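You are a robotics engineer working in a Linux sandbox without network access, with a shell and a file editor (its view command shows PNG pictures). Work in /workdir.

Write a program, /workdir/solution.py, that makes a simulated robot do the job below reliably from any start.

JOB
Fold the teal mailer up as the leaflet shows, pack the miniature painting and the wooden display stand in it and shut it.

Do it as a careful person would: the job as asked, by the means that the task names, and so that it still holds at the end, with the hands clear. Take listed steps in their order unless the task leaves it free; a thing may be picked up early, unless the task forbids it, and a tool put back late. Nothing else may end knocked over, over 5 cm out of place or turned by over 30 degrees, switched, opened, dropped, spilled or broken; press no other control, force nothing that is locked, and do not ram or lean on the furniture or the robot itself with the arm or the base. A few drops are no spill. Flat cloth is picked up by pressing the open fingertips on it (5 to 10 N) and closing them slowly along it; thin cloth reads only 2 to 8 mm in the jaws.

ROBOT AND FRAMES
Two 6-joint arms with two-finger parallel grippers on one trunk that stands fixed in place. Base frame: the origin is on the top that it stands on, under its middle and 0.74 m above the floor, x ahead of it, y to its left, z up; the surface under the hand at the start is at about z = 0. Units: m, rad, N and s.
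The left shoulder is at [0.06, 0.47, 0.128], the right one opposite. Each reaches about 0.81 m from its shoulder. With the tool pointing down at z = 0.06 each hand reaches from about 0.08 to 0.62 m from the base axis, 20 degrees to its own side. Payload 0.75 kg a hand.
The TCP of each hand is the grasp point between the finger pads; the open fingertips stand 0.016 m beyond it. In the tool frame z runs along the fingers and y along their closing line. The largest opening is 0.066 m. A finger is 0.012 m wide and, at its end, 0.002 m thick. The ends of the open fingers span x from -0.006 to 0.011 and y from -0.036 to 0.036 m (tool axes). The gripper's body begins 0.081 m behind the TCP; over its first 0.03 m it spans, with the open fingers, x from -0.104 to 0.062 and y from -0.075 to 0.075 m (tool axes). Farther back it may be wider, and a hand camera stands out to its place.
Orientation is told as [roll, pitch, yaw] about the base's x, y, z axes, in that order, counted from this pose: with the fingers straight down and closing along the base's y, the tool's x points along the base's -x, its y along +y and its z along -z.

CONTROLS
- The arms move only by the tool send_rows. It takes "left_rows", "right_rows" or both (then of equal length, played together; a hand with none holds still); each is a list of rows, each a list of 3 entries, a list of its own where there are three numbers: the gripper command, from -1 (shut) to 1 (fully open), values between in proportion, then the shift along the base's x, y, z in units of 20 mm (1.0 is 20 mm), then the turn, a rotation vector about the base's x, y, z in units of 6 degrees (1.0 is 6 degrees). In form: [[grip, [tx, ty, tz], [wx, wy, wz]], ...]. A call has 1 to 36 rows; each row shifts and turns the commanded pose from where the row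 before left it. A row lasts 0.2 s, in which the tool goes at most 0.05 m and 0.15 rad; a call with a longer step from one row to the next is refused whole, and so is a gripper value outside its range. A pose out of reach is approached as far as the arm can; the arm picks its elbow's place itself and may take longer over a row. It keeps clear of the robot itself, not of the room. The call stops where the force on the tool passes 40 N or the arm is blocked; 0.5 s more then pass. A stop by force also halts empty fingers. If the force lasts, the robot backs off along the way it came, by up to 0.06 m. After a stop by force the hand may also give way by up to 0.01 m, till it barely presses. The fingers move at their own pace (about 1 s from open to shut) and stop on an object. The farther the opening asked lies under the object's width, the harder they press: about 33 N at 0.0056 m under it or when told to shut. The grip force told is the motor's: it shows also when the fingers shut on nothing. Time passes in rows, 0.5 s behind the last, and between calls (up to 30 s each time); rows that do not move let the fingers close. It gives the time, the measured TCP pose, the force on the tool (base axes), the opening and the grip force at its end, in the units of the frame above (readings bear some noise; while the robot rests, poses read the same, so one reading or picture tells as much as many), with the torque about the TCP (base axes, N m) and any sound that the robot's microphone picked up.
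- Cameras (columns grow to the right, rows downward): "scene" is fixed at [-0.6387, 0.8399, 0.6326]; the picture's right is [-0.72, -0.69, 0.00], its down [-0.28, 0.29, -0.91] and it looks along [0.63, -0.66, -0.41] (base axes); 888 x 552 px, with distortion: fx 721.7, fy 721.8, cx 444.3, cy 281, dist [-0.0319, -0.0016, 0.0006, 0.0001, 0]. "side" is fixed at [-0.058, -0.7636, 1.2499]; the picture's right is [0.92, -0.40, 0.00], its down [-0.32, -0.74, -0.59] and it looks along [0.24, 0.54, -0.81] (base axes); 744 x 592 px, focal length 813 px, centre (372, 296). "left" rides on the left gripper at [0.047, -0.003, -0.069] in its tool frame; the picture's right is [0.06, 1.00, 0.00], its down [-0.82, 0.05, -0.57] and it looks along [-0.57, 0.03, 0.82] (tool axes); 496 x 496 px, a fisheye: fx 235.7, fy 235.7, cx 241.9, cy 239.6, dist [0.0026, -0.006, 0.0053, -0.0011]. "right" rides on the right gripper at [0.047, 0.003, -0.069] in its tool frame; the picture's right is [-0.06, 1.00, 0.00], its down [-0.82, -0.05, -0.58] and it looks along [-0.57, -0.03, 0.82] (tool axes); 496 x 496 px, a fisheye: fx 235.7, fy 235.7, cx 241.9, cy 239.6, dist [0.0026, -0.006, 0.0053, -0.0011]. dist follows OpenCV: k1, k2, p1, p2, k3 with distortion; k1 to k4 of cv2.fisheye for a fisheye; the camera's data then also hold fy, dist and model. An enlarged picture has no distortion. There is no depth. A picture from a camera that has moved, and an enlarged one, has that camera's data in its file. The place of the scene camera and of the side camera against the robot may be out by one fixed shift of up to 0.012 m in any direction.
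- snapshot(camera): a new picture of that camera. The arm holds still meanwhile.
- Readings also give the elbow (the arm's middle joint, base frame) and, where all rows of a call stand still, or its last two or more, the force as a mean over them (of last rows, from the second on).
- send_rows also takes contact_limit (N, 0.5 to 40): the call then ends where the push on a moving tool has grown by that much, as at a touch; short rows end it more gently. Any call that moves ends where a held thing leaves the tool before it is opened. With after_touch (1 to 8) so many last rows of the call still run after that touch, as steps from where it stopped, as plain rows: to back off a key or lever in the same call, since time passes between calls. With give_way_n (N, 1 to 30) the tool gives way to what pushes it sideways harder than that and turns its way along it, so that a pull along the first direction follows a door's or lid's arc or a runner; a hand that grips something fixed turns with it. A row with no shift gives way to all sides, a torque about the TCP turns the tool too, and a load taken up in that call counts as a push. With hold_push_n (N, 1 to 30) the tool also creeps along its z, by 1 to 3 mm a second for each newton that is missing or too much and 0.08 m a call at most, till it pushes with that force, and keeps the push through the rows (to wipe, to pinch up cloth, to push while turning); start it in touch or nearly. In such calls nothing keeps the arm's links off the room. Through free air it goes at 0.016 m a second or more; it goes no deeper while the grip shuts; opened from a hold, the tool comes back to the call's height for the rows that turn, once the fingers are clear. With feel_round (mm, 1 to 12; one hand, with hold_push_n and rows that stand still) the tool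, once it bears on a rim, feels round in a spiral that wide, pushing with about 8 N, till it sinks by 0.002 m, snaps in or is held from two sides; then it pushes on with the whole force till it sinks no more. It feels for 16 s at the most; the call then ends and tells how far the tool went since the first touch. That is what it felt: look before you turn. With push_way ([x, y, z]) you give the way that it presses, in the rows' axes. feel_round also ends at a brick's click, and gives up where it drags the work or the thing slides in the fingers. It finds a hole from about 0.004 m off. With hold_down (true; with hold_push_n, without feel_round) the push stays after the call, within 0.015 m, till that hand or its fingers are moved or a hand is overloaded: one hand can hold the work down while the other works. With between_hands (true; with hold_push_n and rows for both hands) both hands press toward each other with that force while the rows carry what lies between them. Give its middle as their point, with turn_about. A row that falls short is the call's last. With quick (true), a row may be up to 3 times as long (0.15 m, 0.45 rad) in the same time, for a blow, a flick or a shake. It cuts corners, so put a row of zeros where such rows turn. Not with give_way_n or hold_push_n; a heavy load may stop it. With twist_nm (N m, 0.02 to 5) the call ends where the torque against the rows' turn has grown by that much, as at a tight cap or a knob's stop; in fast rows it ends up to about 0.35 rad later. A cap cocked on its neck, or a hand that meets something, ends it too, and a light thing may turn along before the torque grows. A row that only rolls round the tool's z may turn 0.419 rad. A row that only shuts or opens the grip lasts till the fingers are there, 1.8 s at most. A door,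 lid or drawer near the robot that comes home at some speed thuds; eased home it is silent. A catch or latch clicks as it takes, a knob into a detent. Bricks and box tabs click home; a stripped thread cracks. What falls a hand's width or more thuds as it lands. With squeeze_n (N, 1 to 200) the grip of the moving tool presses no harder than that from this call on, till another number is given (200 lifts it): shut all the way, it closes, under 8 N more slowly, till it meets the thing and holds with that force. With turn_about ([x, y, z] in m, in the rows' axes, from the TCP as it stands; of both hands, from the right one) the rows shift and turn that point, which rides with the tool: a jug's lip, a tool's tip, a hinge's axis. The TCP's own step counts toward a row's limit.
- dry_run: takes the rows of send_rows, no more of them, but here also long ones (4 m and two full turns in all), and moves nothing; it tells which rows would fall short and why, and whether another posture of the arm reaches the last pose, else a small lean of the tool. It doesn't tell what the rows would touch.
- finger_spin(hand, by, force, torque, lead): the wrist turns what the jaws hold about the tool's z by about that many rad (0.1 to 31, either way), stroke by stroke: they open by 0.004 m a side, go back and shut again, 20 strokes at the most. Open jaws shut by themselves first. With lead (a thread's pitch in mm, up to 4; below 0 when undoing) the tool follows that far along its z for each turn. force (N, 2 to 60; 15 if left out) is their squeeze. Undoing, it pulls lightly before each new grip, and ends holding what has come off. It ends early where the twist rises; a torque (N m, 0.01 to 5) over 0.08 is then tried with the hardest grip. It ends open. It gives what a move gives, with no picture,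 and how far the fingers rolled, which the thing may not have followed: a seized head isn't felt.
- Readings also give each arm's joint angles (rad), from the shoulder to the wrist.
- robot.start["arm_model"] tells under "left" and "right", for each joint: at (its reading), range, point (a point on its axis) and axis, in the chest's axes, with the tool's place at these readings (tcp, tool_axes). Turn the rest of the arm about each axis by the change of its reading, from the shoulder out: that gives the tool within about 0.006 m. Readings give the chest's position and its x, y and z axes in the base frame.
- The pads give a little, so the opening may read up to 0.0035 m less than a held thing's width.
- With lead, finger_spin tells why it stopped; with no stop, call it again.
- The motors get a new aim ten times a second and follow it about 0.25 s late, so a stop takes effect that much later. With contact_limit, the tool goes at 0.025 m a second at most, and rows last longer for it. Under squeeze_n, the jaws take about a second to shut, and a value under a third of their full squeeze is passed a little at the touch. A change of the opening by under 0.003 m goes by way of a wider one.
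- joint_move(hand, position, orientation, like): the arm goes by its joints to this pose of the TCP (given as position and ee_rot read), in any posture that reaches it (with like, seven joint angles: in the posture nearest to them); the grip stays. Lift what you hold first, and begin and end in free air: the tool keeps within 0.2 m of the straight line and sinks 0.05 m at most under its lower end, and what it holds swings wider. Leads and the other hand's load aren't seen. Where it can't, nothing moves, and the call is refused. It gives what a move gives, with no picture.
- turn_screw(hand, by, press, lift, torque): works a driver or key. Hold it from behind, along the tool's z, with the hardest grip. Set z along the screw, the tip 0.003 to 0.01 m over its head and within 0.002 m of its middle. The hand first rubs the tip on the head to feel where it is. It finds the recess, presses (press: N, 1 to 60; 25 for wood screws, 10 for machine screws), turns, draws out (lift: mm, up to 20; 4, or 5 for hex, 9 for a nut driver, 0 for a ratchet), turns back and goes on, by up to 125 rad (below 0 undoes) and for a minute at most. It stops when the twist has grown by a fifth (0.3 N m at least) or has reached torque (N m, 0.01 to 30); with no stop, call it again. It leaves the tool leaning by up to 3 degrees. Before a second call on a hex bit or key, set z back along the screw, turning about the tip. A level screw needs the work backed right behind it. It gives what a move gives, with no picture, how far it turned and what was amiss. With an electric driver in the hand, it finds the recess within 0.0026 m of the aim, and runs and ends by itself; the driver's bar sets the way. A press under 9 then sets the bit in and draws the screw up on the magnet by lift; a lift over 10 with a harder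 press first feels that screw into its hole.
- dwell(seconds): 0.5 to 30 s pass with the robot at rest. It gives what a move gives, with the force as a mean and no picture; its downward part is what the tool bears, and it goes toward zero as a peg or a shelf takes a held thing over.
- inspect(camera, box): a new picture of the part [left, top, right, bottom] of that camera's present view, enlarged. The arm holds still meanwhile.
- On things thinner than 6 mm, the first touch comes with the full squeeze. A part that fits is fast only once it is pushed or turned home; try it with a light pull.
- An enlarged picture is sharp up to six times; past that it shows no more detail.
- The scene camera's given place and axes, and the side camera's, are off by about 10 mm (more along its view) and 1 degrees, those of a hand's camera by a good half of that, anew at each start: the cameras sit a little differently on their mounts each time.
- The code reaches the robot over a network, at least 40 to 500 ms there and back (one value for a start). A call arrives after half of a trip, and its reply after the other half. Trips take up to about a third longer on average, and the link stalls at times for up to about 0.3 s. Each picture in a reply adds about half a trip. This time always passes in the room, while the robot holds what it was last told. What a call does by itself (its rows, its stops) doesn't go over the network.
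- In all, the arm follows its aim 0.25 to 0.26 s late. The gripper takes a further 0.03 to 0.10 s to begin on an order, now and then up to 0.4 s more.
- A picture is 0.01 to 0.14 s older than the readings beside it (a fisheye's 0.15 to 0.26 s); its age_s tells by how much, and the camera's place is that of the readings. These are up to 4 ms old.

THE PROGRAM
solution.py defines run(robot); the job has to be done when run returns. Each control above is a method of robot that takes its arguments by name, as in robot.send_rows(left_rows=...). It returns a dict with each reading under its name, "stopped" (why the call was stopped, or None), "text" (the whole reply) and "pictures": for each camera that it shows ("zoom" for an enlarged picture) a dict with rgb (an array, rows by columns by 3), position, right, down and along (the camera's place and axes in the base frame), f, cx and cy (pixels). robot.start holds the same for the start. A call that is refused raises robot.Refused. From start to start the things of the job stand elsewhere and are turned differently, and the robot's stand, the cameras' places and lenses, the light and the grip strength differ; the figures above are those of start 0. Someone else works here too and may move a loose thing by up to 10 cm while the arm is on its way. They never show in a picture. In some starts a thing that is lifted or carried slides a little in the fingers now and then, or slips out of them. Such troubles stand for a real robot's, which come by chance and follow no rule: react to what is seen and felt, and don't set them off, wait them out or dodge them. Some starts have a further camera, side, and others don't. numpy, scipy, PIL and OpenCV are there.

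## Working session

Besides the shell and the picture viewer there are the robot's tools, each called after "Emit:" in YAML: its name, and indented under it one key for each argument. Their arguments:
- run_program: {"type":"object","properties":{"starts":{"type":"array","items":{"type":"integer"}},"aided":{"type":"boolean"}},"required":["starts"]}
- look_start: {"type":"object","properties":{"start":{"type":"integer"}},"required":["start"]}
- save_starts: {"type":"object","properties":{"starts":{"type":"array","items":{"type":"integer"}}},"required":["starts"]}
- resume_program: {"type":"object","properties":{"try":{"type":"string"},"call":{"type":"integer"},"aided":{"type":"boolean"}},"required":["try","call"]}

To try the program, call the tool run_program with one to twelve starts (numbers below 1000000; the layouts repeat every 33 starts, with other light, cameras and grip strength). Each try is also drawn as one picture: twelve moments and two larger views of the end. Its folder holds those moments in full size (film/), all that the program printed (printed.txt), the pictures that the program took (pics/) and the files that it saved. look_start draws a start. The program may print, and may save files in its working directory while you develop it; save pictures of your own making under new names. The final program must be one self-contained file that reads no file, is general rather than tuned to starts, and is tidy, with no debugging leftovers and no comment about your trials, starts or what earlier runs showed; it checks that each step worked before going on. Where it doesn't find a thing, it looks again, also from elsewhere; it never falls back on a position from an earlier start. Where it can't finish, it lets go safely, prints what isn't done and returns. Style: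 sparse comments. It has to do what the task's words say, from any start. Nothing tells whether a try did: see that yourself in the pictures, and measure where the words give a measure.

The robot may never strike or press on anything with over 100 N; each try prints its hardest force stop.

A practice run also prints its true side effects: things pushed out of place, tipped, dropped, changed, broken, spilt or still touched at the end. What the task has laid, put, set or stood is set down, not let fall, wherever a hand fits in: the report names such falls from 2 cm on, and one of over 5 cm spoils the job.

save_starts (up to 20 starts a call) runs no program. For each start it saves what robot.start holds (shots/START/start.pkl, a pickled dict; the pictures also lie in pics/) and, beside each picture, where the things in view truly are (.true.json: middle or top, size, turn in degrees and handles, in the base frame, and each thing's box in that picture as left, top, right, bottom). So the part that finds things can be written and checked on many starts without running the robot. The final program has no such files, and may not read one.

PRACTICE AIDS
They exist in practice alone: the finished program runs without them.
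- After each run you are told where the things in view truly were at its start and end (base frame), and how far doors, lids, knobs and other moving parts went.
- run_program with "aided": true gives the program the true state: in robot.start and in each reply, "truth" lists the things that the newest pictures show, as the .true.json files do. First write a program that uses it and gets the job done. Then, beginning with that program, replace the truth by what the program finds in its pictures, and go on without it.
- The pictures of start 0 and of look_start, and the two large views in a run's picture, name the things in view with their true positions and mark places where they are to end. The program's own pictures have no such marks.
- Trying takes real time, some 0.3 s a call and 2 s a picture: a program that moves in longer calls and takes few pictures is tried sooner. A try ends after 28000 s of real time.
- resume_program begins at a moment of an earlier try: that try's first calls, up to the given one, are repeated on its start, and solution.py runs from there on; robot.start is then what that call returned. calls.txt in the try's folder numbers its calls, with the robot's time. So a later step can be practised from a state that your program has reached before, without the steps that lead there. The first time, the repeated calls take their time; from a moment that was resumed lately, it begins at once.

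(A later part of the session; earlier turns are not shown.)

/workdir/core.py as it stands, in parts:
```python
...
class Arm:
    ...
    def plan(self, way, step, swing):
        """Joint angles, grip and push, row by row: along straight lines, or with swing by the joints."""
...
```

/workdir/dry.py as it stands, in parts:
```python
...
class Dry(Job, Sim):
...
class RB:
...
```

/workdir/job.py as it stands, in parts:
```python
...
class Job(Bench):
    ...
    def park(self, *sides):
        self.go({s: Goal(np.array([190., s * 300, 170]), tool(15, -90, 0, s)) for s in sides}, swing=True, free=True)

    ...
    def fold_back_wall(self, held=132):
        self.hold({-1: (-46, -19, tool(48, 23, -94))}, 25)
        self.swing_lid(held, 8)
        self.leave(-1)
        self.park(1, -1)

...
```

Emit:
run_program:
  starts: [23,56]
  aided: true

```text
start 23: the program ran to its end; ended at 285 s after 119 calls; force stops 0; side effects: none; picture: runs/072_start23/film.png
truly, at the start (base frame, m): teal mailer middle [0.217, 0.042, 0.002], turned -84.0 degrees; miniature painting middle [0.35, 0.441, 0.008], turned 47.0 degrees; teal mailer inside top [0.221, 0.042, 0.003], turned -84.0 degrees; wooden display stand middle [0.066, -0.298, 0.008], turned -8.0 degrees; teal mailer right back ear middle [0.326, -0.083, 0.002], turned to 0.0 degrees (shut 90.0, open 0.0); teal mailer right lid wing middle [0.423, -0.059, 0.002], turned to 0.0 degrees (shut 90.0, open 0.0); teal mailer right outer wall middle [0.23, -0.098, 0.002], turned to 0.0 degrees (shut 90.0, open 0.0); teal mailer right wall top middle [0.233, -0.132, 0.002], turned to 0.0 degrees (shut 90.0, open 0.0); teal mailer back wall middle [0.314, 0.051, 0.002], turned to -0.0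 degrees (shut 90.0, open 0.0); teal mailer right inner wall middle [0.237, -0.166, 0.002], turned to 0.0 degrees (shut 90.0, open 0.0); orange colour block middle [0.338, -0.24, 0.008], turned -7.0 degrees; teal mailer lid middle [0.41, 0.06, 0.002], turned to -0.0 degrees (shut 90.0, open 0.0); teal mailer right front ear middle [0.133, -0.102, 0.002], turned to -0.0 degrees (shut 90.0, open 0.0); teal mailer left back ear middle [0.3, 0.185, 0.002], turned to 0.0 degrees (shut 90.0, open 0.0); teal mailer tuck flap middle [0.503, 0.069, 0.002], turned to -0.0 degrees (shut 90.0, open 0.0); teal mailer left outer wall middle [0.203, 0.181, 0.002], turned to 0.0 degrees (shut 90.0, open 0.0)
truly, at the end (base frame, m): teal mailer middle [0.275, 0.01, 0.002], turned -101.0 degrees; miniature painting middle [0.35, 0.441, 0.008], turned 47.0 degrees; teal mailer inside top [0.279, 0.009, 0.003], turned -101.0 degrees; wooden display stand middle [0.066, -0.298, 0.008], turned -8.0 degrees; teal mailer right inner wall middle [0.235, -0.196, 0.004], turned to 0.9 degrees (shut 90.0, open 0.0); teal mailer left front ear middle [0.205, 0.16, 0.002], turned to 0.1 degrees (shut 90.0, open 0.0); teal mailer right wall top middle [0.242, -0.162, 0.002], turned to 1.1 degrees (shut 90.0, open 0.0); teal mailer left inner wall middle [0.314, 0.215, 0.002], turned to 0.0 degrees (shut 90.0, open 0.0); orange colour block middle [0.338, -0.24, 0.008], turned -7.0 degrees; teal mailer left wall top middle [0.307, 0.181, 0.002], turned to 0.1 degrees (shut 90.0, open 0.0); teal mailer right outer wall middle [0.248, -0.128, 0.002], turned to 0.7 degrees (shut 90.0, open 0.0); teal mailer left outer wall middle [0.301, 0.147, 0.002], turned to 0.0 degrees (shut 90.0, open 0.0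); teal mailer right back ear middle [0.331, -0.138, 0.027], turned to -0.3 degrees (shut 90.0, open 0.0); teal mailer right front ear middle [0.154, -0.105, 0.002], turned to 1.2 degrees (shut 90.0, open 0.0); teal mailer right lid wing middle [0.389, -0.135, 0.109], turned to 0.1 degrees (shut 90.0, open 0.0); teal mailer left back ear middle [0.382, 0.126, 0.027], turned to 0.2 degrees (shut 90.0, open 0.0)
truly, parts that move: teal mailer right back ear turns from 90 (shut) to 0 (open) degrees: 0 at the start, -0.3 to 0 on the way, -0.3 at the end; teal mailer right lid wing turns from 90 (shut) to 0 (open) degrees: 0 at the start, 0 to 0.1 on the way, 0.1 at the end; teal mailer right outer wall turns from 90 (shut) to 0 (open) degrees: 0 at the start, 0 to 2 on the way, 0.7 at the end; teal mailer right wall top turns from 90 (shut) to 0 (open) degrees: 0 at the start, 0 to 2.5 on the way, 1.1 at the end; teal mailer back wall turns from 90 (shut) to 0 (open) degrees: -0 at the start, -0.1 to 131.5 on the way, 56 at the end; teal mailer right inner wall turns from 90 (shut) to 0 (open) degrees: 0 at the start, 0 to 1 on the way, 0.9 at the end; teal mailer lid turns from 90 (shut) to 0 (open) degrees: -0 at the start, -0.7 to 7.8 on the way, -0.5 at the end; teal mailer right front ear turns from 90 (shut) to 0 (open) degrees: -0 at the start, -0 to 1.3 on the way, 1.2 at the end

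start 56: the program ran to its end; ended at 283 s after 118 calls; force stops 0; side effects: none; picture: runs/072_start56/film.png
truly, at the start (base frame, m): teal mailer middle [0.217, 0.042, 0.002], turned -84.0 degrees; miniature painting middle [0.35, 0.441, 0.008], turned 47.0 degrees; teal mailer inside top [0.221, 0.042, 0.003], turned -84.0 degrees; wooden display stand middle [0.066, -0.298, 0.008], turned -8.0 degrees; teal mailer right back ear middle [0.326, -0.083, 0.002], turned to 0.0 degrees (shut 90.0, open 0.0); teal mailer back wall middle [0.314, 0.051, 0.002], turned to -0.0 degrees (shut 90.0, open 0.0); teal mailer right outer wall middle [0.23, -0.098, 0.002], turned to 0.0 degrees (shut 90.0, open 0.0); teal mailer right wall top middle [0.233, -0.132, 0.002], turned to 0.0 degrees (shut 90.0, open 0.0); teal mailer right lid wing middle [0.423, -0.059, 0.002], turned to 0.0 degrees (shut 90.0, open 0.0); teal mailer right inner wall middle [0.237, -0.166, 0.002], turned to 0.0 degrees (shut 90.0, open 0.0); teal mailer lid middle [0.41, 0.06, 0.002], turned to -0.0 degrees (shut 90.0, open 0.0); teal mailer right front ear middle [0.133, -0.102, 0.002], turned to -0.0 degrees (shut 90.0, open 0.0); teal mailer front wall middle [0.119, 0.032, 0.002], turned to 0.0 degrees (shut 90.0, open 0.0); teal mailer left back ear middle [0.3, 0.185, 0.002], turned to 0.0 degrees (shut 90.0, open 0.0); orange colour block middle [0.338, -0.24, 0.008], turned -7.0 degrees; teal mailer left wall top middle [0.2, 0.216, 0.002], turned to 0.0 degrees (shut 90.0, open 0.0)
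truly, at the end (base frame, m): teal mailer middle [0.273, 0.004, 0.002], turned -102.0 degrees; miniature painting middle [0.35, 0.441, 0.008], turned 47.0 degrees; teal mailer inside top [0.277, 0.003, 0.003], turned -102.0 degrees; wooden display stand middle [0.066, -0.298, 0.008], turned -8.0 degrees; teal mailer right inner wall middle [0.23, -0.201, 0.004], turned to 0.9 degrees (shut 90.0, open 0.0); teal mailer right wall top middle [0.237, -0.167, 0.002], turned to 1.2 degrees (shut 90.0, open 0.0); teal mailer left front ear middle [0.206, 0.156, 0.002], turned to 0.2 degrees (shut 90.0, open 0.0); teal mailer left inner wall middle [0.316, 0.209, 0.002], turned to -0.0 degrees (shut 90.0, open 0.0); orange colour block middle [0.338, -0.24, 0.008], turned -7.0 degrees; teal mailer left wall top middle [0.309, 0.175, 0.002], turned to -0.0 degrees (shut 90.0, open 0.0); teal mailer right outer wall middle [0.245, -0.133, 0.002], turned to 0.6 degrees (shut 90.0, open 0.0); teal mailer right back ear middle [0.328, -0.145, 0.026], turned to -0.2 degrees (shut 90.0, open 0.0); teal mailer left outer wall middle [0.302, 0.141, 0.002], turned to 0.2 degrees (shut 90.0, open 0.0); teal mailer right lid wing middle [0.39, -0.143, 0.105], turned to 0.0 degrees (shut 90.0, open 0.0); teal mailer right front ear middle [0.151, -0.108, 0.002], turned to 1.3 degrees (shut 90.0, open 0.0); teal mailer left back ear middle [0.383, 0.119, 0.026], turned to 0.1 degrees (shut 90.0, open 0.0)
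truly, parts that move: teal mailer right back ear turns from 90 (shut) to 0 (open) degrees: 0 at the start, -0.2 to 0 on the way, -0.2 at the end; teal mailer back wall turns from 90 (shut) to 0 (open) degrees: -0 at the start, -0.1 to 126.6 on the way, 53.4 at the end; teal mailer right outer wall turns from 90 (shut) to 0 (open) degrees: 0 at the start, 0 to 2 on the way, 0.6 at the end; teal mailer right wall top turns from 90 (shut) to 0 (open) degrees: 0 at the start, 0 to 2.3 on the way, 1.2 at the end; teal mailer right lid wing turns from 90 (shut) to 0 (open) degrees: 0 at the start, 0 to 0 on the way, 0 at the end; teal mailer right inner wall turns from 90 (shut) to 0 (open) degrees: 0 at the start, 0 to 0.9 on the way, 0.9 at the end; teal mailer lid turns from 90 (shut) to 0 (open) degrees: -0 at the start, -0.7 to 8 on the way, -0.5 at the end; teal mailer right front ear turns from 90 (shut) to 0 (open) degrees: -0 at the start, -0 to 1.3 on the way, 1.3 at the end
```

```bash
cd /workdir && cut -c1-170 runs/072_start23/log.txt; echo; cut -c1-170 runs/072_start56/log.txt | head -50
```

```text
cal 10 [1.7 0.3 0. ] -0.12 rms 0.7 [ -0.8  -0.5   0.6   1.4  -0.3  -0.3   5.4   0.8 -10.9] [-0.1 -0.6  0.5  1.5 -1.9 -2.2 -8.5  1.4  6.2]
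SAVED cal call 20 M=217,42,2,6,t0
SAVED pry call 37 lw=21 M=217,38,2,5,t0
SAVED lid call 50 B=30 lw=28 M=218,38,2,4,t0
SAVED drag call 60 B=27 lw=27 M=236,11,2,0,t0
SAVED back call 74 B=71 Lid=1 lw=24 M=236,11,2,0,t0
75 L[-136 62 64] e[-1 0 -1] F[0 -1 1] w40.4 R[105 -40 167] e[-2 1 -1] F[-1 -2 -1] w0.0  
76 L[-136 63 20] e[-1 1 1] F[0 0 2] w40.4 R[128 -28 137] e[1 -3 -1] F[-3 -4 1] w0.0 B=64 Lid=0 
77 R[146 -23 129] e[1 2 1] F[-3 -5 -1] w0.0 B=61 M=237,10,7,0,t5 
78 L[-105 61 19] e[0 -1 0] F[-1 -3 -2] w40.4 M=247,7,7,-1,t5 
79 R[144 -23 132] e[1 2 0] F[-3 -4 0] w0.0  
80 R[-40 -52 73] e[-1 3 2] F[1 5 -1] w0.0 M=248,7,7,-1,t5 
81 R[-35 -39 11] e[1 -1 -1] F[-1 -3 1] w0.0 F=1 M=249,8,6,-2,t4 
82 R[-35 -35 3] e[1 0 -1] F[0 -6 14] w0.0 B=62 M=251,9,2,-3,t0 
83 R[-35 -36 3] e[1 -1 0] F[-1 -6 22] w0.0  
84 L[-78 61 59] e[0 -1 0] F[0 -1 -3] w40.6  
86 L[-138 61 41] e[0 -1 0] F[1 -1 -3] w40.6  
87 L[-161 87 75] e[1 -2 -1] F[0 -4 -2] w40.6 R[-38 -49 51] e[0 1 0] F[1 4 -1] w0.0 M=251,10,2,-3,t0 
88 L[-46 288 171] e[2 0 1] F[1 -2 -2] w40.6 R[-47 -311 170] e[0 0 0] F[2 2 1] w0.0  
SAVED rfront call 89 F=1 B=62 lw=24 M=251,10,2,-3,t0
90 L[-135 61 64] e[0 0 0] F[0 0 2] w40.6 R[127 -41 156] e[-1 1 -1] F[-1 -4 0] w0.0  
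91 L[-136 61 19] e[-1 -1 0] F[-1 0 2] w40.6 R[148 -27 126] e[0 -2 -1] F[-2 -4 0] w0.0 B=60 M=252,10,8,-3,t5 
92 R[163 -24 114] e[0 1 0] F[-3 -4 1] w0.0 B=57 M=254,9,11,-3,t8 
93 L[-106 63 17] e[0 2 -2] F[0 0 0] w40.6 B=56 M=256,9,11,-3,t8 
94 R[164 -25 119] e[0 0 1] F[-2 -4 0] w0.0  
95 R[-39 -53 73] e[0 2 2] F[1 5 0] w0.0  
96 R[-36 -38 13] e[1 -1 1] F[-1 -5 4] w0.0 F=6 B=57 ro=2 rt=1 ri=1 M=257,10,12,-4,t4 
97 R[-34 -34 3] e[2 1 -1] F[0 -1 18] w0.0 F=10 B=58 rfe=1 ro=1 M=261,10,2,-6,t0 
98 R[-34 -34 3] e[2 1 0] F[1 -2 25] w0.0  
99 L[-78 61 59] e[0 0 0] F[-1 0 -3] w40.3 F=0 M=262,10,2,-6,t0 
101 L[-137 62 41] e[1 0 0] F[1 -1 -2] w40.3  
102 L[-161 89 75] e[1 0 0] F[0 -4 -2] w40.3 R[-38 -49 50] e[0 1 -1] F[1 4 -2] w0.0 M=261,10,2,-6,t0 
103 L[-77 287 169] e[1 1 -1] F[0 -1 -3] w40.3 R[-46 -314 169] e[0 0 -1] F[1 1 1] w0.0  
SAVED rfront call 104 B=58 lw=24 rfe=1 ro=1 rt=1 ri=1 M=261,10,2,-6,t0
105 L[-136 62 64] e[-1 0 0] F[1 -1 2] w40.3 R[136 -40 149] e[-1 1 -1] F[-2 -3 0] w0.0  
106 L[-137 61 20] e[-2 0 0] F[0 -1 2] w40.3 R[159 -26 120] e[2 -1 0] F[-2 -4 1] w0.0 B=57 M=262,10,9,-6,t6 
107 R[171 -24 106] e[-1 1 -1] F[-2 -4 0] w0.0 B=53 M=263,9,12,-6,t9 
108 L[-104 62 19] e[1 0 -1] F[0 3 2] w40.3 M=266,9,12,-6,t9 
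109 R[171 -25 110] e[-1 0 0] F[-3 -5 0] w0.0  
110 R[-40 -53 72] e[0 2 1] F[1 5 -1] w0.0  
111 R[-36 -39 14] e[0 -2 2] F[-1 -7 4] w0.0 F=6 B=54 ro=2 rt=2 M=268,9,15,-7,t5 
112 R[-34 -33 3] e[2 2 -1] F[0 -3 17] w0.0 B=56 ro=1 rt=1 M=275,10,2,-11,t0 
113 R[-34 -33 3] e[2 2 0] F[1 -2 23] w0.0  
114 L[-77 61 59] e[2 0 0] F[-1 0 -3] w40.4 F=1 
116 L[-136 62 41] e[2 0 0] F[1 -4 -3] w40.4  
117 L[-160 88 75] e[2 0 0] F[0 -4 -1] w40.4 R[-39 -48 50] e[0 1 -1] F[1 5 -2] w0.0  
118 L[-101 281 170] e[3 0 0] F[1 -1 -2] w40.4 R[-39 -316 168] e[0 0 -2] F[1 2 1] w0.0  
SAVED rfront call 119 F=1 B=56 lw=24 rfe=1 ro=1 rt=1 ri=1 M=275,10,2,-11,t0
         ~~~~^^^^^^^^^^^^
  File "solution.py", line 997, in main
    step('rfront', lambda: (b.raise_front_wall(), b.park(1, -1)), lambda A: A['front'] > 12, True)
    ~~~~^^^^^^^^^^^^^^^^^^^^^^^^^^^^^^^^^^^^^^^^^^^^^^^^^^^^^^^^^^^^^^^^^^^^^^^^^^^^^^^^^^^^^^^^^^
  File "solution.py", line 991, in step
    raise Stuck(name)
<run_path>.Stuck: rfront


cal 10 [1.1 0.7 0. ] -0.14 rms 0.72 [-0.8 -0.6  0.6  1.4 -0.2 -0.4 -8.  -1.5  7.3] [-0.  -0.6  0.5  1.6 -2.  -1.9 -2.6  8.9  4.6]
SAVED cal call 20 M=217,42,2,6,t0
SAVED pry call 37 lw=22 M=217,39,2,5,t0
SAVED lid call 50 B=29 lw=30 M=217,39,2,4,t0
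SAVED drag call 60 B=26 lw=30 M=238,9,2,-1,t0
70 L[-21 116 121] e[-118 -40 -22] F[2 1 -2] w39.3 B=111 Lid=4 lw=40  left hand out of reach, approached as far as the arm can: row 5 (row 5: the arm can't take that pose 
STUCK back a hand was stopped on its way
SAVED back call 73 B=69 Lid=4 lw=30 M=230,5,2,-1,t0
74 L[-136 64 63] e[-1 2 -2] F[0 0 2] w40.6 R[107 -40 169] e[-1 2 1] F[-1 -2 1] w0.1 Lid=1 
75 L[-137 58 20] e[-2 -3 1] F[-1 -1 1] w40.6 R[130 -27 138] e[2 -2 0] F[-2 -3 1] w0.1 B=63 Lid=0 
76 R[143 -25 126] e[-2 0 -1] F[-2 -4 0] w0.1 B=59 M=230,5,5,-1,t3 
77 L[-103 61 20] e[2 -1 1] F[-1 -3 -3] w40.6 M=246,0,5,-3,t3 
78 R[142 -25 131] e[-2 0 -1] F[-3 -4 0] w0.1  
79 R[-42 -52 71] e[-2 3 -1] F[0 4 -1] w0.1  
80 R[-37 -38 13] e[0 -1 1] F[0 -2 0] w0.1  
81 R[-35 -35 3] e[1 0 -1] F[-1 -5 17] w0.1 F=1 B=60 M=248,2,2,-4,t0 
82 R[-35 -35 3] e[1 0 0] F[-1 -4 23] w0.1  
83 L[-75 62 58] e[3 0 -1] F[-1 0 -3] w40.6  
85 L[-135 62 39] e[3 1 -1] F[1 -1 -3] w40.6  
86 L[-161 89 74] e[1 1 -1] F[-1 -3 -3] w40.6 R[-36 -51 50] e[3 -2 -1] F[2 3 -1] w0.1 M=248,3,2,-4,t0 
87 L[-45 293 170] e[2 0 0] F[1 -2 -2] w40.6 R[-34 -309 168] e[1 -3 -2] F[1 1 1] w0.1  
SAVED rfront call 88 F=1 B=60 lw=30 M=248,3,2,-4,t0
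89 L[-134 63 64] e[1 1 0] F[-2 -1 2] w40.6 R[132 -38 157] e[-1 4 3] F[-2 -3 1] w0.1  
90 L[-138 62 18] e[-3 1 -1] F[1 0 2] w40.6 R[153 -28 123] e[1 -3 0] F[-3 -5 0] w0.1 B=58 M=249,3,8,-4,t5 
91 R[165 -24 108] e[-2 1 -2] F[-1 -4 1] w0.1 B=54 M=250,3,11,-4,t8 
92 L[-104 63 16] e[1 2 -4] F[-1 2 1] w40.6 M=252,2,11,-4,t8 
93 R[168 -25 113] e[0 0 -2] F[-3 -4 0] w0.1  
94 R[-39 -53 68] e[1 2 -3] F[2 5 -1] w0.1  
95 R[-37 -40 14] e[-1 -2 3] F[-1 -5 4] w0.1 F=5 ro=2 M=254,3,11,-5,t4 
96 R[-34 -35 3] e[2 0 -1] F[-1 -6 17] w0.1 F=7 B=55 rfe=1 ro=1 rt=1 ri=1 M=260,3,2,-8,t0 
97 R[-34 -35 3] e[2 0 0] F[1 -6 21] w0.1 F=6 
98 L[-78 61 60] e[0 -1 0] F[0 -2 -3] w40.6 F=0 
100 L[-136 61 41] e[2 0 1] F[1 0 -4] w40.6  
101 L[-161 87 75] e[1 -1 -1] F[0 -4 -2] w40.6 R[-39 -48 49] e[0 1 -3] F[1 4 -2] w0.1  
102 L[-78 289 171] e[3 -3 1] F[0 0 -2] w40.6 R[-35 -308 171] e[2 -1 1] F[0 3 0] w0.1  
SAVED rfront call 103 B=55 lw=30 rfe=1 ro=1 rt=1 ri=1 M=260,3,2,-8,t0
104 L[-135 62 65] e[0 0 1] F[0 0 2] w40.6 R[139 -42 143] e[-3 0 -4] F[0 -3 -1] w0.1  
105 L[-137 62 19] e[-1 1 0] F[0 0 2] w40.6 R[164 -25 114] e[2 0 -2] F[-3 -4 0] w0.1 M=261,3,10,-8,t7 
106 R[173 -24 104] e[-3 1 2] F[-3 -3 1] w0.1 B=52 M=262,2,12,-8,t9 
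107 L[-105 62 18] e[1 0 -1] F[0 2 1] w40.6 M=264,2,12,-8,t9 
108 R[175 -24 108] e[0 1 2] F[-1 -4 0] w0.1  
109 R[-41 -53 75] e[-1 2 4] F[2 6 -1] w0.1  
110 R[-37 -39 13] e[-1 -2 1] F[0 -6 4] w0.1 F=6 ro=2 rt=2 M=266,2,14,-9,t5 
111 R[-33 -34 3] e[3 1 -1] F[0 -4 19] w0.1 F=7 B=53 ro=1 rt=1 M=273,4,2,-12,t0 
112 R[-33 -34 3] e[3 1 0] F[0 -6 27] w0.1  
113 L[-78 63 58] e[0 1 -1] F[-1 -1 -3] w40.8 F=0 
115 L[-136 62 38] e[2 0 -2] F[0 -3 -2] w40.8  
116 L[-160 89 75] e[2 1 0] F[0 -4 -2] w40.8 R[-37 -48 50] e[1 2 -1] F[1 5 -1] w0.1  
117 L[-112 283 169] e[0 0 -1] F[0 0 -3] w40.8 R[-26 -310 170] e[2 1 0] F[1 1 1] w0.1  
SAVED rfront call 118 B=53 lw=30 rfe=1 ro=1 rt=1 ri=1 M=273,4,2,-12,t0
```

View /workdir/runs/072_start23/film.png

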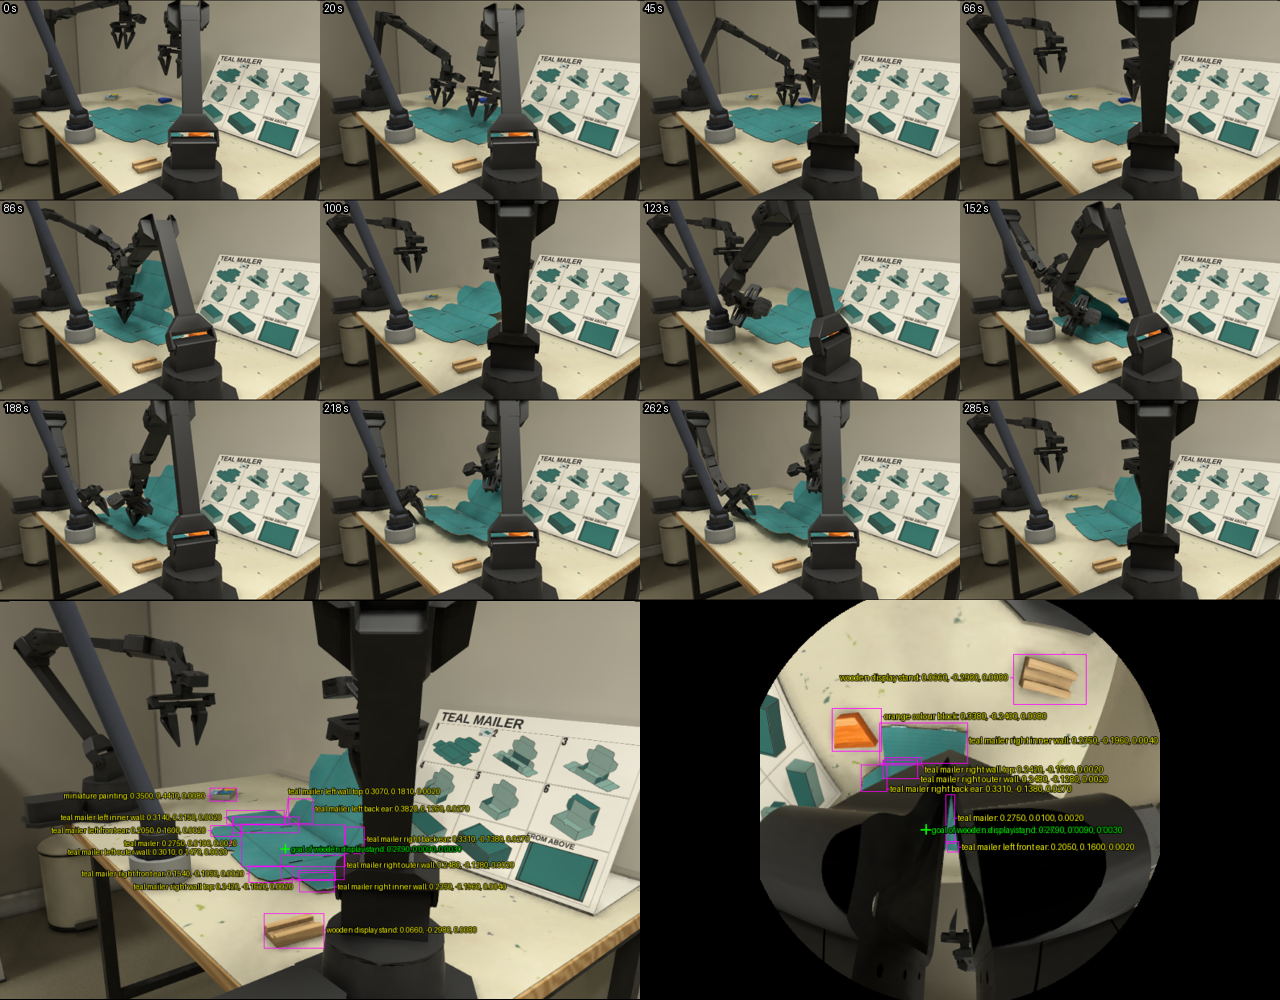

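```bash
cd /workdir && grep -n "rock\|def .*front" job_old1.py t*.py e*.py | head -20; sed -n '/def pry(/,/def swing_lid/p' job_old1.py; sed -n '/def raise_front/,/def fold_front/p' job_old1.py; cat d12.py
```

```text
job_old1.py:127:    def fold_front_wall(self, held=149):
    def pry(self, side, name, along, squeeze, camera):
        """Lifts a flat panel between one fingertip at its cut edge and the other on the card behind its crease."""
        arm, (_, hinge, way, outline) = self.arms[side], PANELS[name]
        way, length = np.array([*way, 0]), (np.subtract(outline, hinge) @ way).max()
        width = min(66, length + 4)
        pivot = np.array([*hinge, 3.5]) + along * (V if way[0] else U) + way * (length - width - 2)

        def goal(tilt, push=0, out=0, grip=None, lean_in=0):
            R = axes(way * sn(tilt) - UP * cs(tilt), camera)
            p = pivot + out * way + UP * max(0, -width * sn(tilt) - 3)
            return self.at(p, R, finger(R, -way, width), grip, -push * UP - lean_in * way)
        self.approach({side: goal(-5.5, 0, 7, width / 33 - 1)}, 50, 5)
        idle = arm.moment
        self.go({side: [goal(-5.5, 0, 7), goal(-5.5, 6, 7)]}, step=3)
        pivot[2] += (arm.pose[0] - arm.goal[0])[2]
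        self.go({side: [goal(-5.5, 0, 7), goal(-5.5, 1)]}, step=3)
        self.go({side: goal(-5, 20)})
        for tilt in np.arange(-4.4, 1, 0.6):
            self.go({side: goal(tilt, 22)})
            if (arm.moment - idle) @ rz(self.yaw) @ np.cross(way, UP) < -0.35:
                break
        self.go({side: [goal(tilt, 22, 0, (length - 9) / 33 - 1, squeeze / 2)] * 3}, squeeze_n=squeeze)
        width = arm.width + 3
        self.go({side: [goal(a, 22, lean_in=squeeze / 2) for a in np.linspace(tilt + 1, 24, 12)] + [goal(a, 22) for a in (30, 36, 43)]}, step=3)
        self.wait(2)
        free = goal(43, grip=1)
        self.go({side: [free] * 3}, squeeze_n=200)
        self.go({side: Goal(free.p + 50 * UP, goal(20).R)}, step=12)
        self.angles[name] = 20

    def swing_lid(self, held, seconds):
from dry import *
pose = tuple(map(float, sys.argv[1:4]))
b = Dry(*pose); b.robot = RB(); b.every = 3; b.checking = False; b.park(1, -1); b.checking = True; b.angles = {'back': 27, ('wing', 1): 25}
for st in chain_(b):
    if st == 'wings': b.angles.update({('outer', 1): 51, ('top', 1): 40, ('inner', 1): 64}); b.roll_side(1); b.angles.update({('outer', 1): 90, ('top', 1): 90, ('inner', 1): 90})
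for w, d in b.log.items():
    if w.split(':')[0] in sys.argv[4:]:
        x = sorted((round(v), k) for k, v in d.items() if v < 5)
        if x: print(w, ' | '.join(f'{v} {k}' for v, k in x[:3]).replace("'", ''))
```

```bash
cd /workdir && cat dry.py && cat sim.py
```

```text
from sim import *
from job import *
import sys
class Dry(Job, Sim):
    log = {}; stage = ''; every = 2
    def look(s, *a, **k): pass
    def settle(s, *a, **k): return True
    def move(s, ways, step=35, swing=False, **k):
        plans = {h: s.arms[h].plan(w if isinstance(w, list) else [w], step, swing) for h, w in ways.items()}
        n = max(map(len, plans.values())); s.rows = getattr(s, 'rows', 0) + n + 3
        f = sys._getframe(1)
        while f.f_code.co_name in ('go', 'park', 'approach', 'leave', 'hold', 'let_go', 'hold_front', 'press'): f = f.f_back
        where = f'{f.f_code.co_name}:{f.f_lineno}'
        for i in range(n):
            for h, p in plans.items():
                a = s.arms[h]; a.aim, a.grip, a.push = p[min(i, len(p) - 1)]; a.q = a.aim; a.width = max(0, 33 * (a.grip + 1))
            if (n - 1 - i) % s.every == 0 and s.checking:
                for key, v in s.check({h: (a.goal, a.width) for h, a in s.arms.items()}, s.angles).items():
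                    if not swing and key[2:5] in ('tip', 'fin') and 'table' not in key and 'other' not in key and 'THING' not in key and 'pole' not in key and 'leaf' not in key: continue
                    if v < s.log.get(where, {}).get(key, 12): s.log.setdefault(where, {})[key] = v
        return True
    def report(s):
        for w, d in s.log.items(): print(w, ' | '.join(f'{v:.0f} {k}' for k, v in sorted(d.items(), key=lambda x: x[1])[:4]).replace("'", ''))
        s.log.clear()

class RB:
    def dwell(s, **k): return {'text': ''}
def boxes(T):
    out = {}
    for n, t in T.items():
        if n.startswith('teal') or n.startswith('goal') or 'size' not in t: continue
        a, b = np.array(t['size'][:2]) * 500
        out[n.split()[0]] = np.array([(x, y, z) for x in np.linspace(-a, a, 9) for y in np.linspace(-b, b, 7) for z in (2, 16)]) @ rz(t['yaw']).T + [*np.array(t['centre'][:2]) * 1000, 0]
    return out
def chain_(b):
    A = b.angles
    yield 'back'; b.fold_back_wall(); A['back'] = 70
    yield 'pry'; b.raise_front_wall(); b.park(1, -1)
    yield 'front'; b.fold_front_wall()
    for s in (1, -1): yield 'ears'; b.fold_ears(s)
    A['back'] = 64
    for s in (1, -1):
        yield 'raise'; b.raise_side(s)
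        yield 'roll'; b.roll_side(s); A.update({'back': 86, **{(n, s): 90 for n in ('outer', 'top', 'inner', 'frontear', 'backear')}})
    yield 'wings'; b.bend_wings()
    yield 'tuck'; b.bend_tuck()
    yield 'pinch'; b.pinch_wing(-1); b.pinch_wing(1)
    yield 'shut'; b.shut_lid()
    yield 'end'
from core import *
import pickle, itertools
from scipy.spatial import ConvexHull
np.set_printoptions(precision=1, suppress=True, linewidth=200)
START = pickle.load(open('shots/23/start.pkl', 'rb'))
class R0: start = START
def box(x, y, z): return np.array(list(itertools.product(x, y, z)), float)
def parts(w):
    P = {}
    for s in (1, -1):
        def ring(d): return [(x, s * y, 15.5 - d) for x in (-1.5 - d * .364, 9.5 + d * .25) for y in (w / 2 + d * .087, min(w / 2 + 2.5 + d * .445, w / 2 + 40))]
        P['tip%+d' % s] = np.array(ring(0) + ring(22)); P['fin%+d' % s] = np.array(ring(22) + ring(84) + ring(96))
    P['rail'] = box((-41, 29), (-76, 76), (-81, -104)); P['fish'] = box((29, 64), (-20, 20), (-70, -100))
    P['dummy'] = box((-65, -120), (-23, 23), (-90, -138)); P['brk'] = box((-30, -70), (-15, 15), (-104, -130))
    P['wrist'] = box((-33, 33), (-35, 35), (-104, -215))
    return {k: v - TIP for k, v in P.items()}
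_c = {}
def shape(w):
    w = round(w / 3) * 3
    if w not in _c:
        P = parts(w); pts = []
        for v in P.values():
            pts += [a + (b - a) * s for a, b in itertools.combinations(v, 2) for s in np.linspace(0, 1, 2 + int(np.linalg.norm(a - b) / 14))]
        _c[w] = (P, {k: ConvexHull(v).equations for k, v in P.items()}, np.unique(np.round(np.array(pts) / 4) * 4, axis=0))
    return _c[w]
GRID = {}
for n, P in PANELS.items():
    o = np.array(P[3], float); g = np.array([(x, y) for x in np.arange(o[:, 0].min(), o[:, 0].max(), 9) for y in np.arange(o[:, 1].min() + .1, o[:, 1].max(), 9)])
    e = np.concatenate([np.linspace(a, b, 2 + int(np.linalg.norm(a - b) / 4)) for a, b in zip(o, np.roll(o, -1, 0))])
    g = np.r_[g[inside(o, g)], e]; GRID[n] = np.c_[g, np.full(len(g), 1.5)]
POLE = np.array([(50 * cs(a), 50 * sn(a), z) for a in range(0, 360, 20) for z in range(0, 90, 12)] + [(48 - .36 * z + 25 * cs(a), 25 * sn(a), z) for a in range(0, 360, 30) for z in range(85, 500, 12)])
SHOULDER = np.array([(60 + 72 * cs(a), q * 470 + 72 * sn(a), z) for q in (1, -1) for a in range(0, 360, 20) for z in range(0, 200, 14)])
LEAF = np.array([(425 + .4 * z, y, z) for y in range(-500, -60, 15) for z in range(0, 270, 15)])
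class Sim(Bench):
    def __init__(s, x=240, y=0, yaw=0):
        Bench.__init__(s, R0); s.centre, s.yaw = np.array([x, y, 0.]), yaw
    def dist(s, g, w, X, skip=()):
        P, E, _ = shape(w); x = (X - g[0]) @ g[1]
        return min(((x @ e[:, :3].T + e[:, 3]).max(1).min(), k) for k, e in E.items() if k[:3] not in skip)
    def cloud(s, side, g, w):
        a = s.arms[side]; pv = getattr(s, 'prev', None)
        q = a.ik(g[0], g[1], pv[side], False) if pv and side in pv else a.posture(g[0], g[1]); P = a.links(q)[2]
        if pv is not None: pv[side] = q
        arm = np.r_[np.linspace(P[1], P[2], 12), np.linspace(P[2], P[4], 14)]
        m = min((q - a.range[:, 0]).min(), (a.range[:, 1] - q).min(), q[2] - .3, q[4] - .05) if np.linalg.norm(a.fk(q)[0] - g[0]) < 1 else -1
        return shape(w)[2] @ g[1].T + g[0], arm, m, q
    def check(s, hands, angles, touch={}):
        """hands: side -> (goal, width); touch: side -> {panel: parts that may touch}. Returns {what: clearance}."""
        placed = fold(angles); M = rz(s.yaw); out = {}
        X = {n: (GRID[n] @ placed[n][0].T + placed[n][1]) @ M.T + s.centre for n in PANELS}
        C = {side: s.cloud(side, g, w) for side, (g, w) in hands.items()}
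        for side, (g, w) in hands.items():
            h = HANDS[side][0].upper(); pts, arm, m, q = C[side]; out[h + ' joint'] = (m - .05) * 70
            z, k = min(((v @ g[1].T + g[0])[:, 2].min(), k) for k, v in shape(w)[0].items() if k[:3] != 'tip'); out[f'{h} {k} table'] = z + (8 if k[:3] == 'fin' else -3)
            for nm, O in (('pole', POLE), ('leaf', LEAF)):
                d, k = s.dist(g, w, O); out[f'{h} {k} {nm}'] = d - 5
                out[f'{h} arm {nm}'] = np.linalg.norm(arm[:, None] - O[::3], axis=2).min() - 35
            for nm, O in getattr(s, 'things', {}).items():
                if np.linalg.norm(O[0] - g[0]) < 260: d, k = s.dist(g, w, O); out[f'{h} {k} THING{nm}'] = d
            d, k = s.dist(g, w, SHOULDER); out[f'{h} {k} shoulder'] = d - 5
            for n in PANELS:
                if X[n][:, 2].max() < 5: continue
                d, k = s.dist(g, w, X[n], touch.get(side, {}).get(n, ())); out[f'{h} {k} {n}'] = d - 1.5
                out[f'{h} arm {n}'] = np.linalg.norm(arm[12:, None] - X[n][::5], axis=2).min() - 32
            if -side in hands:
                d, k = s.dist(g, w, C[-side][0]); out[f'{h} {k} other'] = d - 8
                d, k = s.dist(g, w, C[-side][1]); out[f'{h} {k} otherarm'] = d - 40
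        return out
    def worst(s, frames):
        out = {}; s.prev = {}
        for i, f in enumerate(frames):
            for k, v in s.check(*f).items():
                if v < out.get(k, (1e9,))[0]: out[k] = (v, i)
        return sorted((round(v), k, i) for k, (v, i) in out.items())
def show(W, n=7): print(' | '.join(f'{v} {k}@{i}' for v, k, i in W[:n]).replace("'", ''))
def search(make, x0, sig, sims, n=150, cap=18, seed=0):
    rg = np.random.default_rng(seed); x0, sig = np.array(x0, float), np.array(sig, float)
    def score(x):
        W = sorted(sum((s.worst(make(s, *x)) for s in sims), []))
        return -sum(max(0, cap - w[0]) ** 2 for w in W) - 3 * (((x - x0) / np.maximum(sig, 1e-9)) ** 2).sum(), W
    best = (*score(x0), x0)
    for i in range(n):
        x = best[2] + sig * rg.normal(size=len(x0)) * (rg.random(len(x0)) < 0.4) * (1 - 0.75 * i / n)
        sc = score(x)
        if sc[0] > best[0]: best = (*sc, x)
    print(best[2].round(), round(best[0])); show(best[1]); return best[2]
def on(name, angles, u, v, off=0):
    Q, t = fold(angles)[name][:2]; return Q @ (u, v, -off) + t
```

```bash
cd /workdir && grep -n -i "front" t1[0-9].py t2[0-7].py t[4-9].py | cut -c1-220 | head -50; for d in runs/0[0-6]*; do [ -f $d/log.txt ] && grep -l "SAVED front\|SAVED pry" $d/log.txt; done | tail -20
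```

```text
t14.py:6:    b.pry(1, 'front', 70, 18); b.park(1); b.look(); save(b, 'pry'); robot.quiet = True
t14.py:7:    b.fold_front_wall(); b.look(); save(b, 'front'); robot.quiet = False
t15.py:19:    probe(b, 1, ('wing', 1), 205); probe(b, 1, ('inner', 1), 0); probe(b, -1, ('inner', -1), 0); probe(b, 1, 'front', 70)
t15.py:21:    b.pry(1, 'front', 70, 20, 26); b.park(1); b.look(); print(robot.state())
t15.py:25:        return b.on('front', {'front': a}, -66.5 - r, 65, tool(50 + 12 * k, -50 + 8 * k, 5), force, width)
t15.py:31:        b.go({1: [goal(a, 0) for a in np.linspace(held, lo, 7)]}, step=12); r = robot.angles()['front']
t15.py:32:        robot.dwell(seconds=3); print(held, wait, 'held', h['front'], h['frontear', 1], 'rest', r, robot.angles()['front'], robot.angles()['frontear', 1])
t17.py:6:        return b.on('front', {'front': a}, -66.5 - r, 68, tool(50 - 20 * k, -45 - 15 * k, 8 - 12 * k), force)
t17.py:13:    b.leave(1, -1); b.park(1, -1); b.look(); save(b, 'front'); robot.quiet = True
t22.py:2:    a = b.angles['front']
t22.py:4:        Q, t = fold({'front': a})['front'][:2]
runs/032_start23/log.txt
runs/033_start23/log.txt
runs/035_start23/log.txt
runs/038_start23/log.txt
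runs/043_start23/log.txt
runs/069_start23/log.txt
```

```bash
cd /workdir && grep -n "^70\|^69\|^68\|^71" runs/072_start56/calls.txt | cut -c1-600; grep "out of reach" runs/072_start56/log.txt; cat > d13.py <<'EOF'
from dry import *
b = Dry(238, 9, -1); b.robot = RB(); b.checking = False; b.park(1, -1); b.angles = {'back': 27, ('wing', 1): 25}
old = b.move
def mv(ways, step=35, swing=False, **k):
    for h, w in ways.items():
        P = b.arms[h].plan(w if isinstance(w, list) else [w], step, swing)
        if h == 1: print([np.degrees(p[0]).round().astype(int).tolist() for p in P[::max(1, len(P)//4)] + P[-1:]])
    return old(ways, step, swing, **k)
b.move = mv
print(np.degrees(b.arms[1].range).T)
b.fold_back_wall()
EOF
python3 d13.py
```

```text
68:68 145.5 s send_rows
69:69 154.1 s dwell
70:70 156.4 s send_rows
71:71 158.1 s send_rows
70 L[-21 116 121] e[-118 -40 -22] F[2 1 -2] w39.3 B=111 Lid=4 lw=40  left hand out of reach, approached as far as the arm can: row 5 (row 5: the arm can't take that pose from this posture; short by 0.007 m and 0.017 rad
[[-175. -104.    2. -175. -105. -175.]
 [ 175.   70.  178.  175.  126.  175.]]
[[40, -30, 127, 15, 75, -47], [35, -20, 119, 21, 75, -43], [31, -10, 112, 27, 75, -38], [26, 0, 105, 33, 75, -33], [21, 10, 97, 39, 76, -28], [17, 20, 90, 46, 76, -23], [17, 20, 90, 46, 76, -23]]
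[[18, 21, 91, 46, 73, -24], [20, 22, 92, 47, 71, -24], [21, 23, 93, 48, 68, -25], [23, 24, 93, 49, 66, -25], [23, 24, 93, 49, 66, -25]]
[[24, 25, 93, 49, 66, -24], [31, 16, 98, 48, 57, -22], [40, -1, 115, 44, 41, -22], [56, -13, 131, 30, 20, -8], [78, -13, 144, -95, 15, 121], [80, -13, 145, -101, 18, 128]]
[[78, -14, 145, -98, 16, 124], [64, -16, 138, 2, 10, 20], [49, -11, 128, 38, 26, -18], [39, -1, 116, 45, 41, -23], [32, -3, 118, 47, 47, -29], [32, -3, 118, 47, 47, -29]]
[[32, -3, 118, 47, 47, -29], [30, -6, 118, 46, 50, -29], [28, -8, 118, 45, 53, -28], [26, -10, 117, 44, 56, -27], [24, -12, 117, 43, 59, -27], [24, -12, 117, 43, 59, -27]]
[[26, -14, 118, 39, 61, -29], [30, -19, 121, 32, 64, -35], [34, -25, 124, 25, 68, -40], [38, -30, 127, 18, 71, -45], [42, -35, 131, 11, 75, -50], [42, -35, 131, 11, 75, -50]]
```

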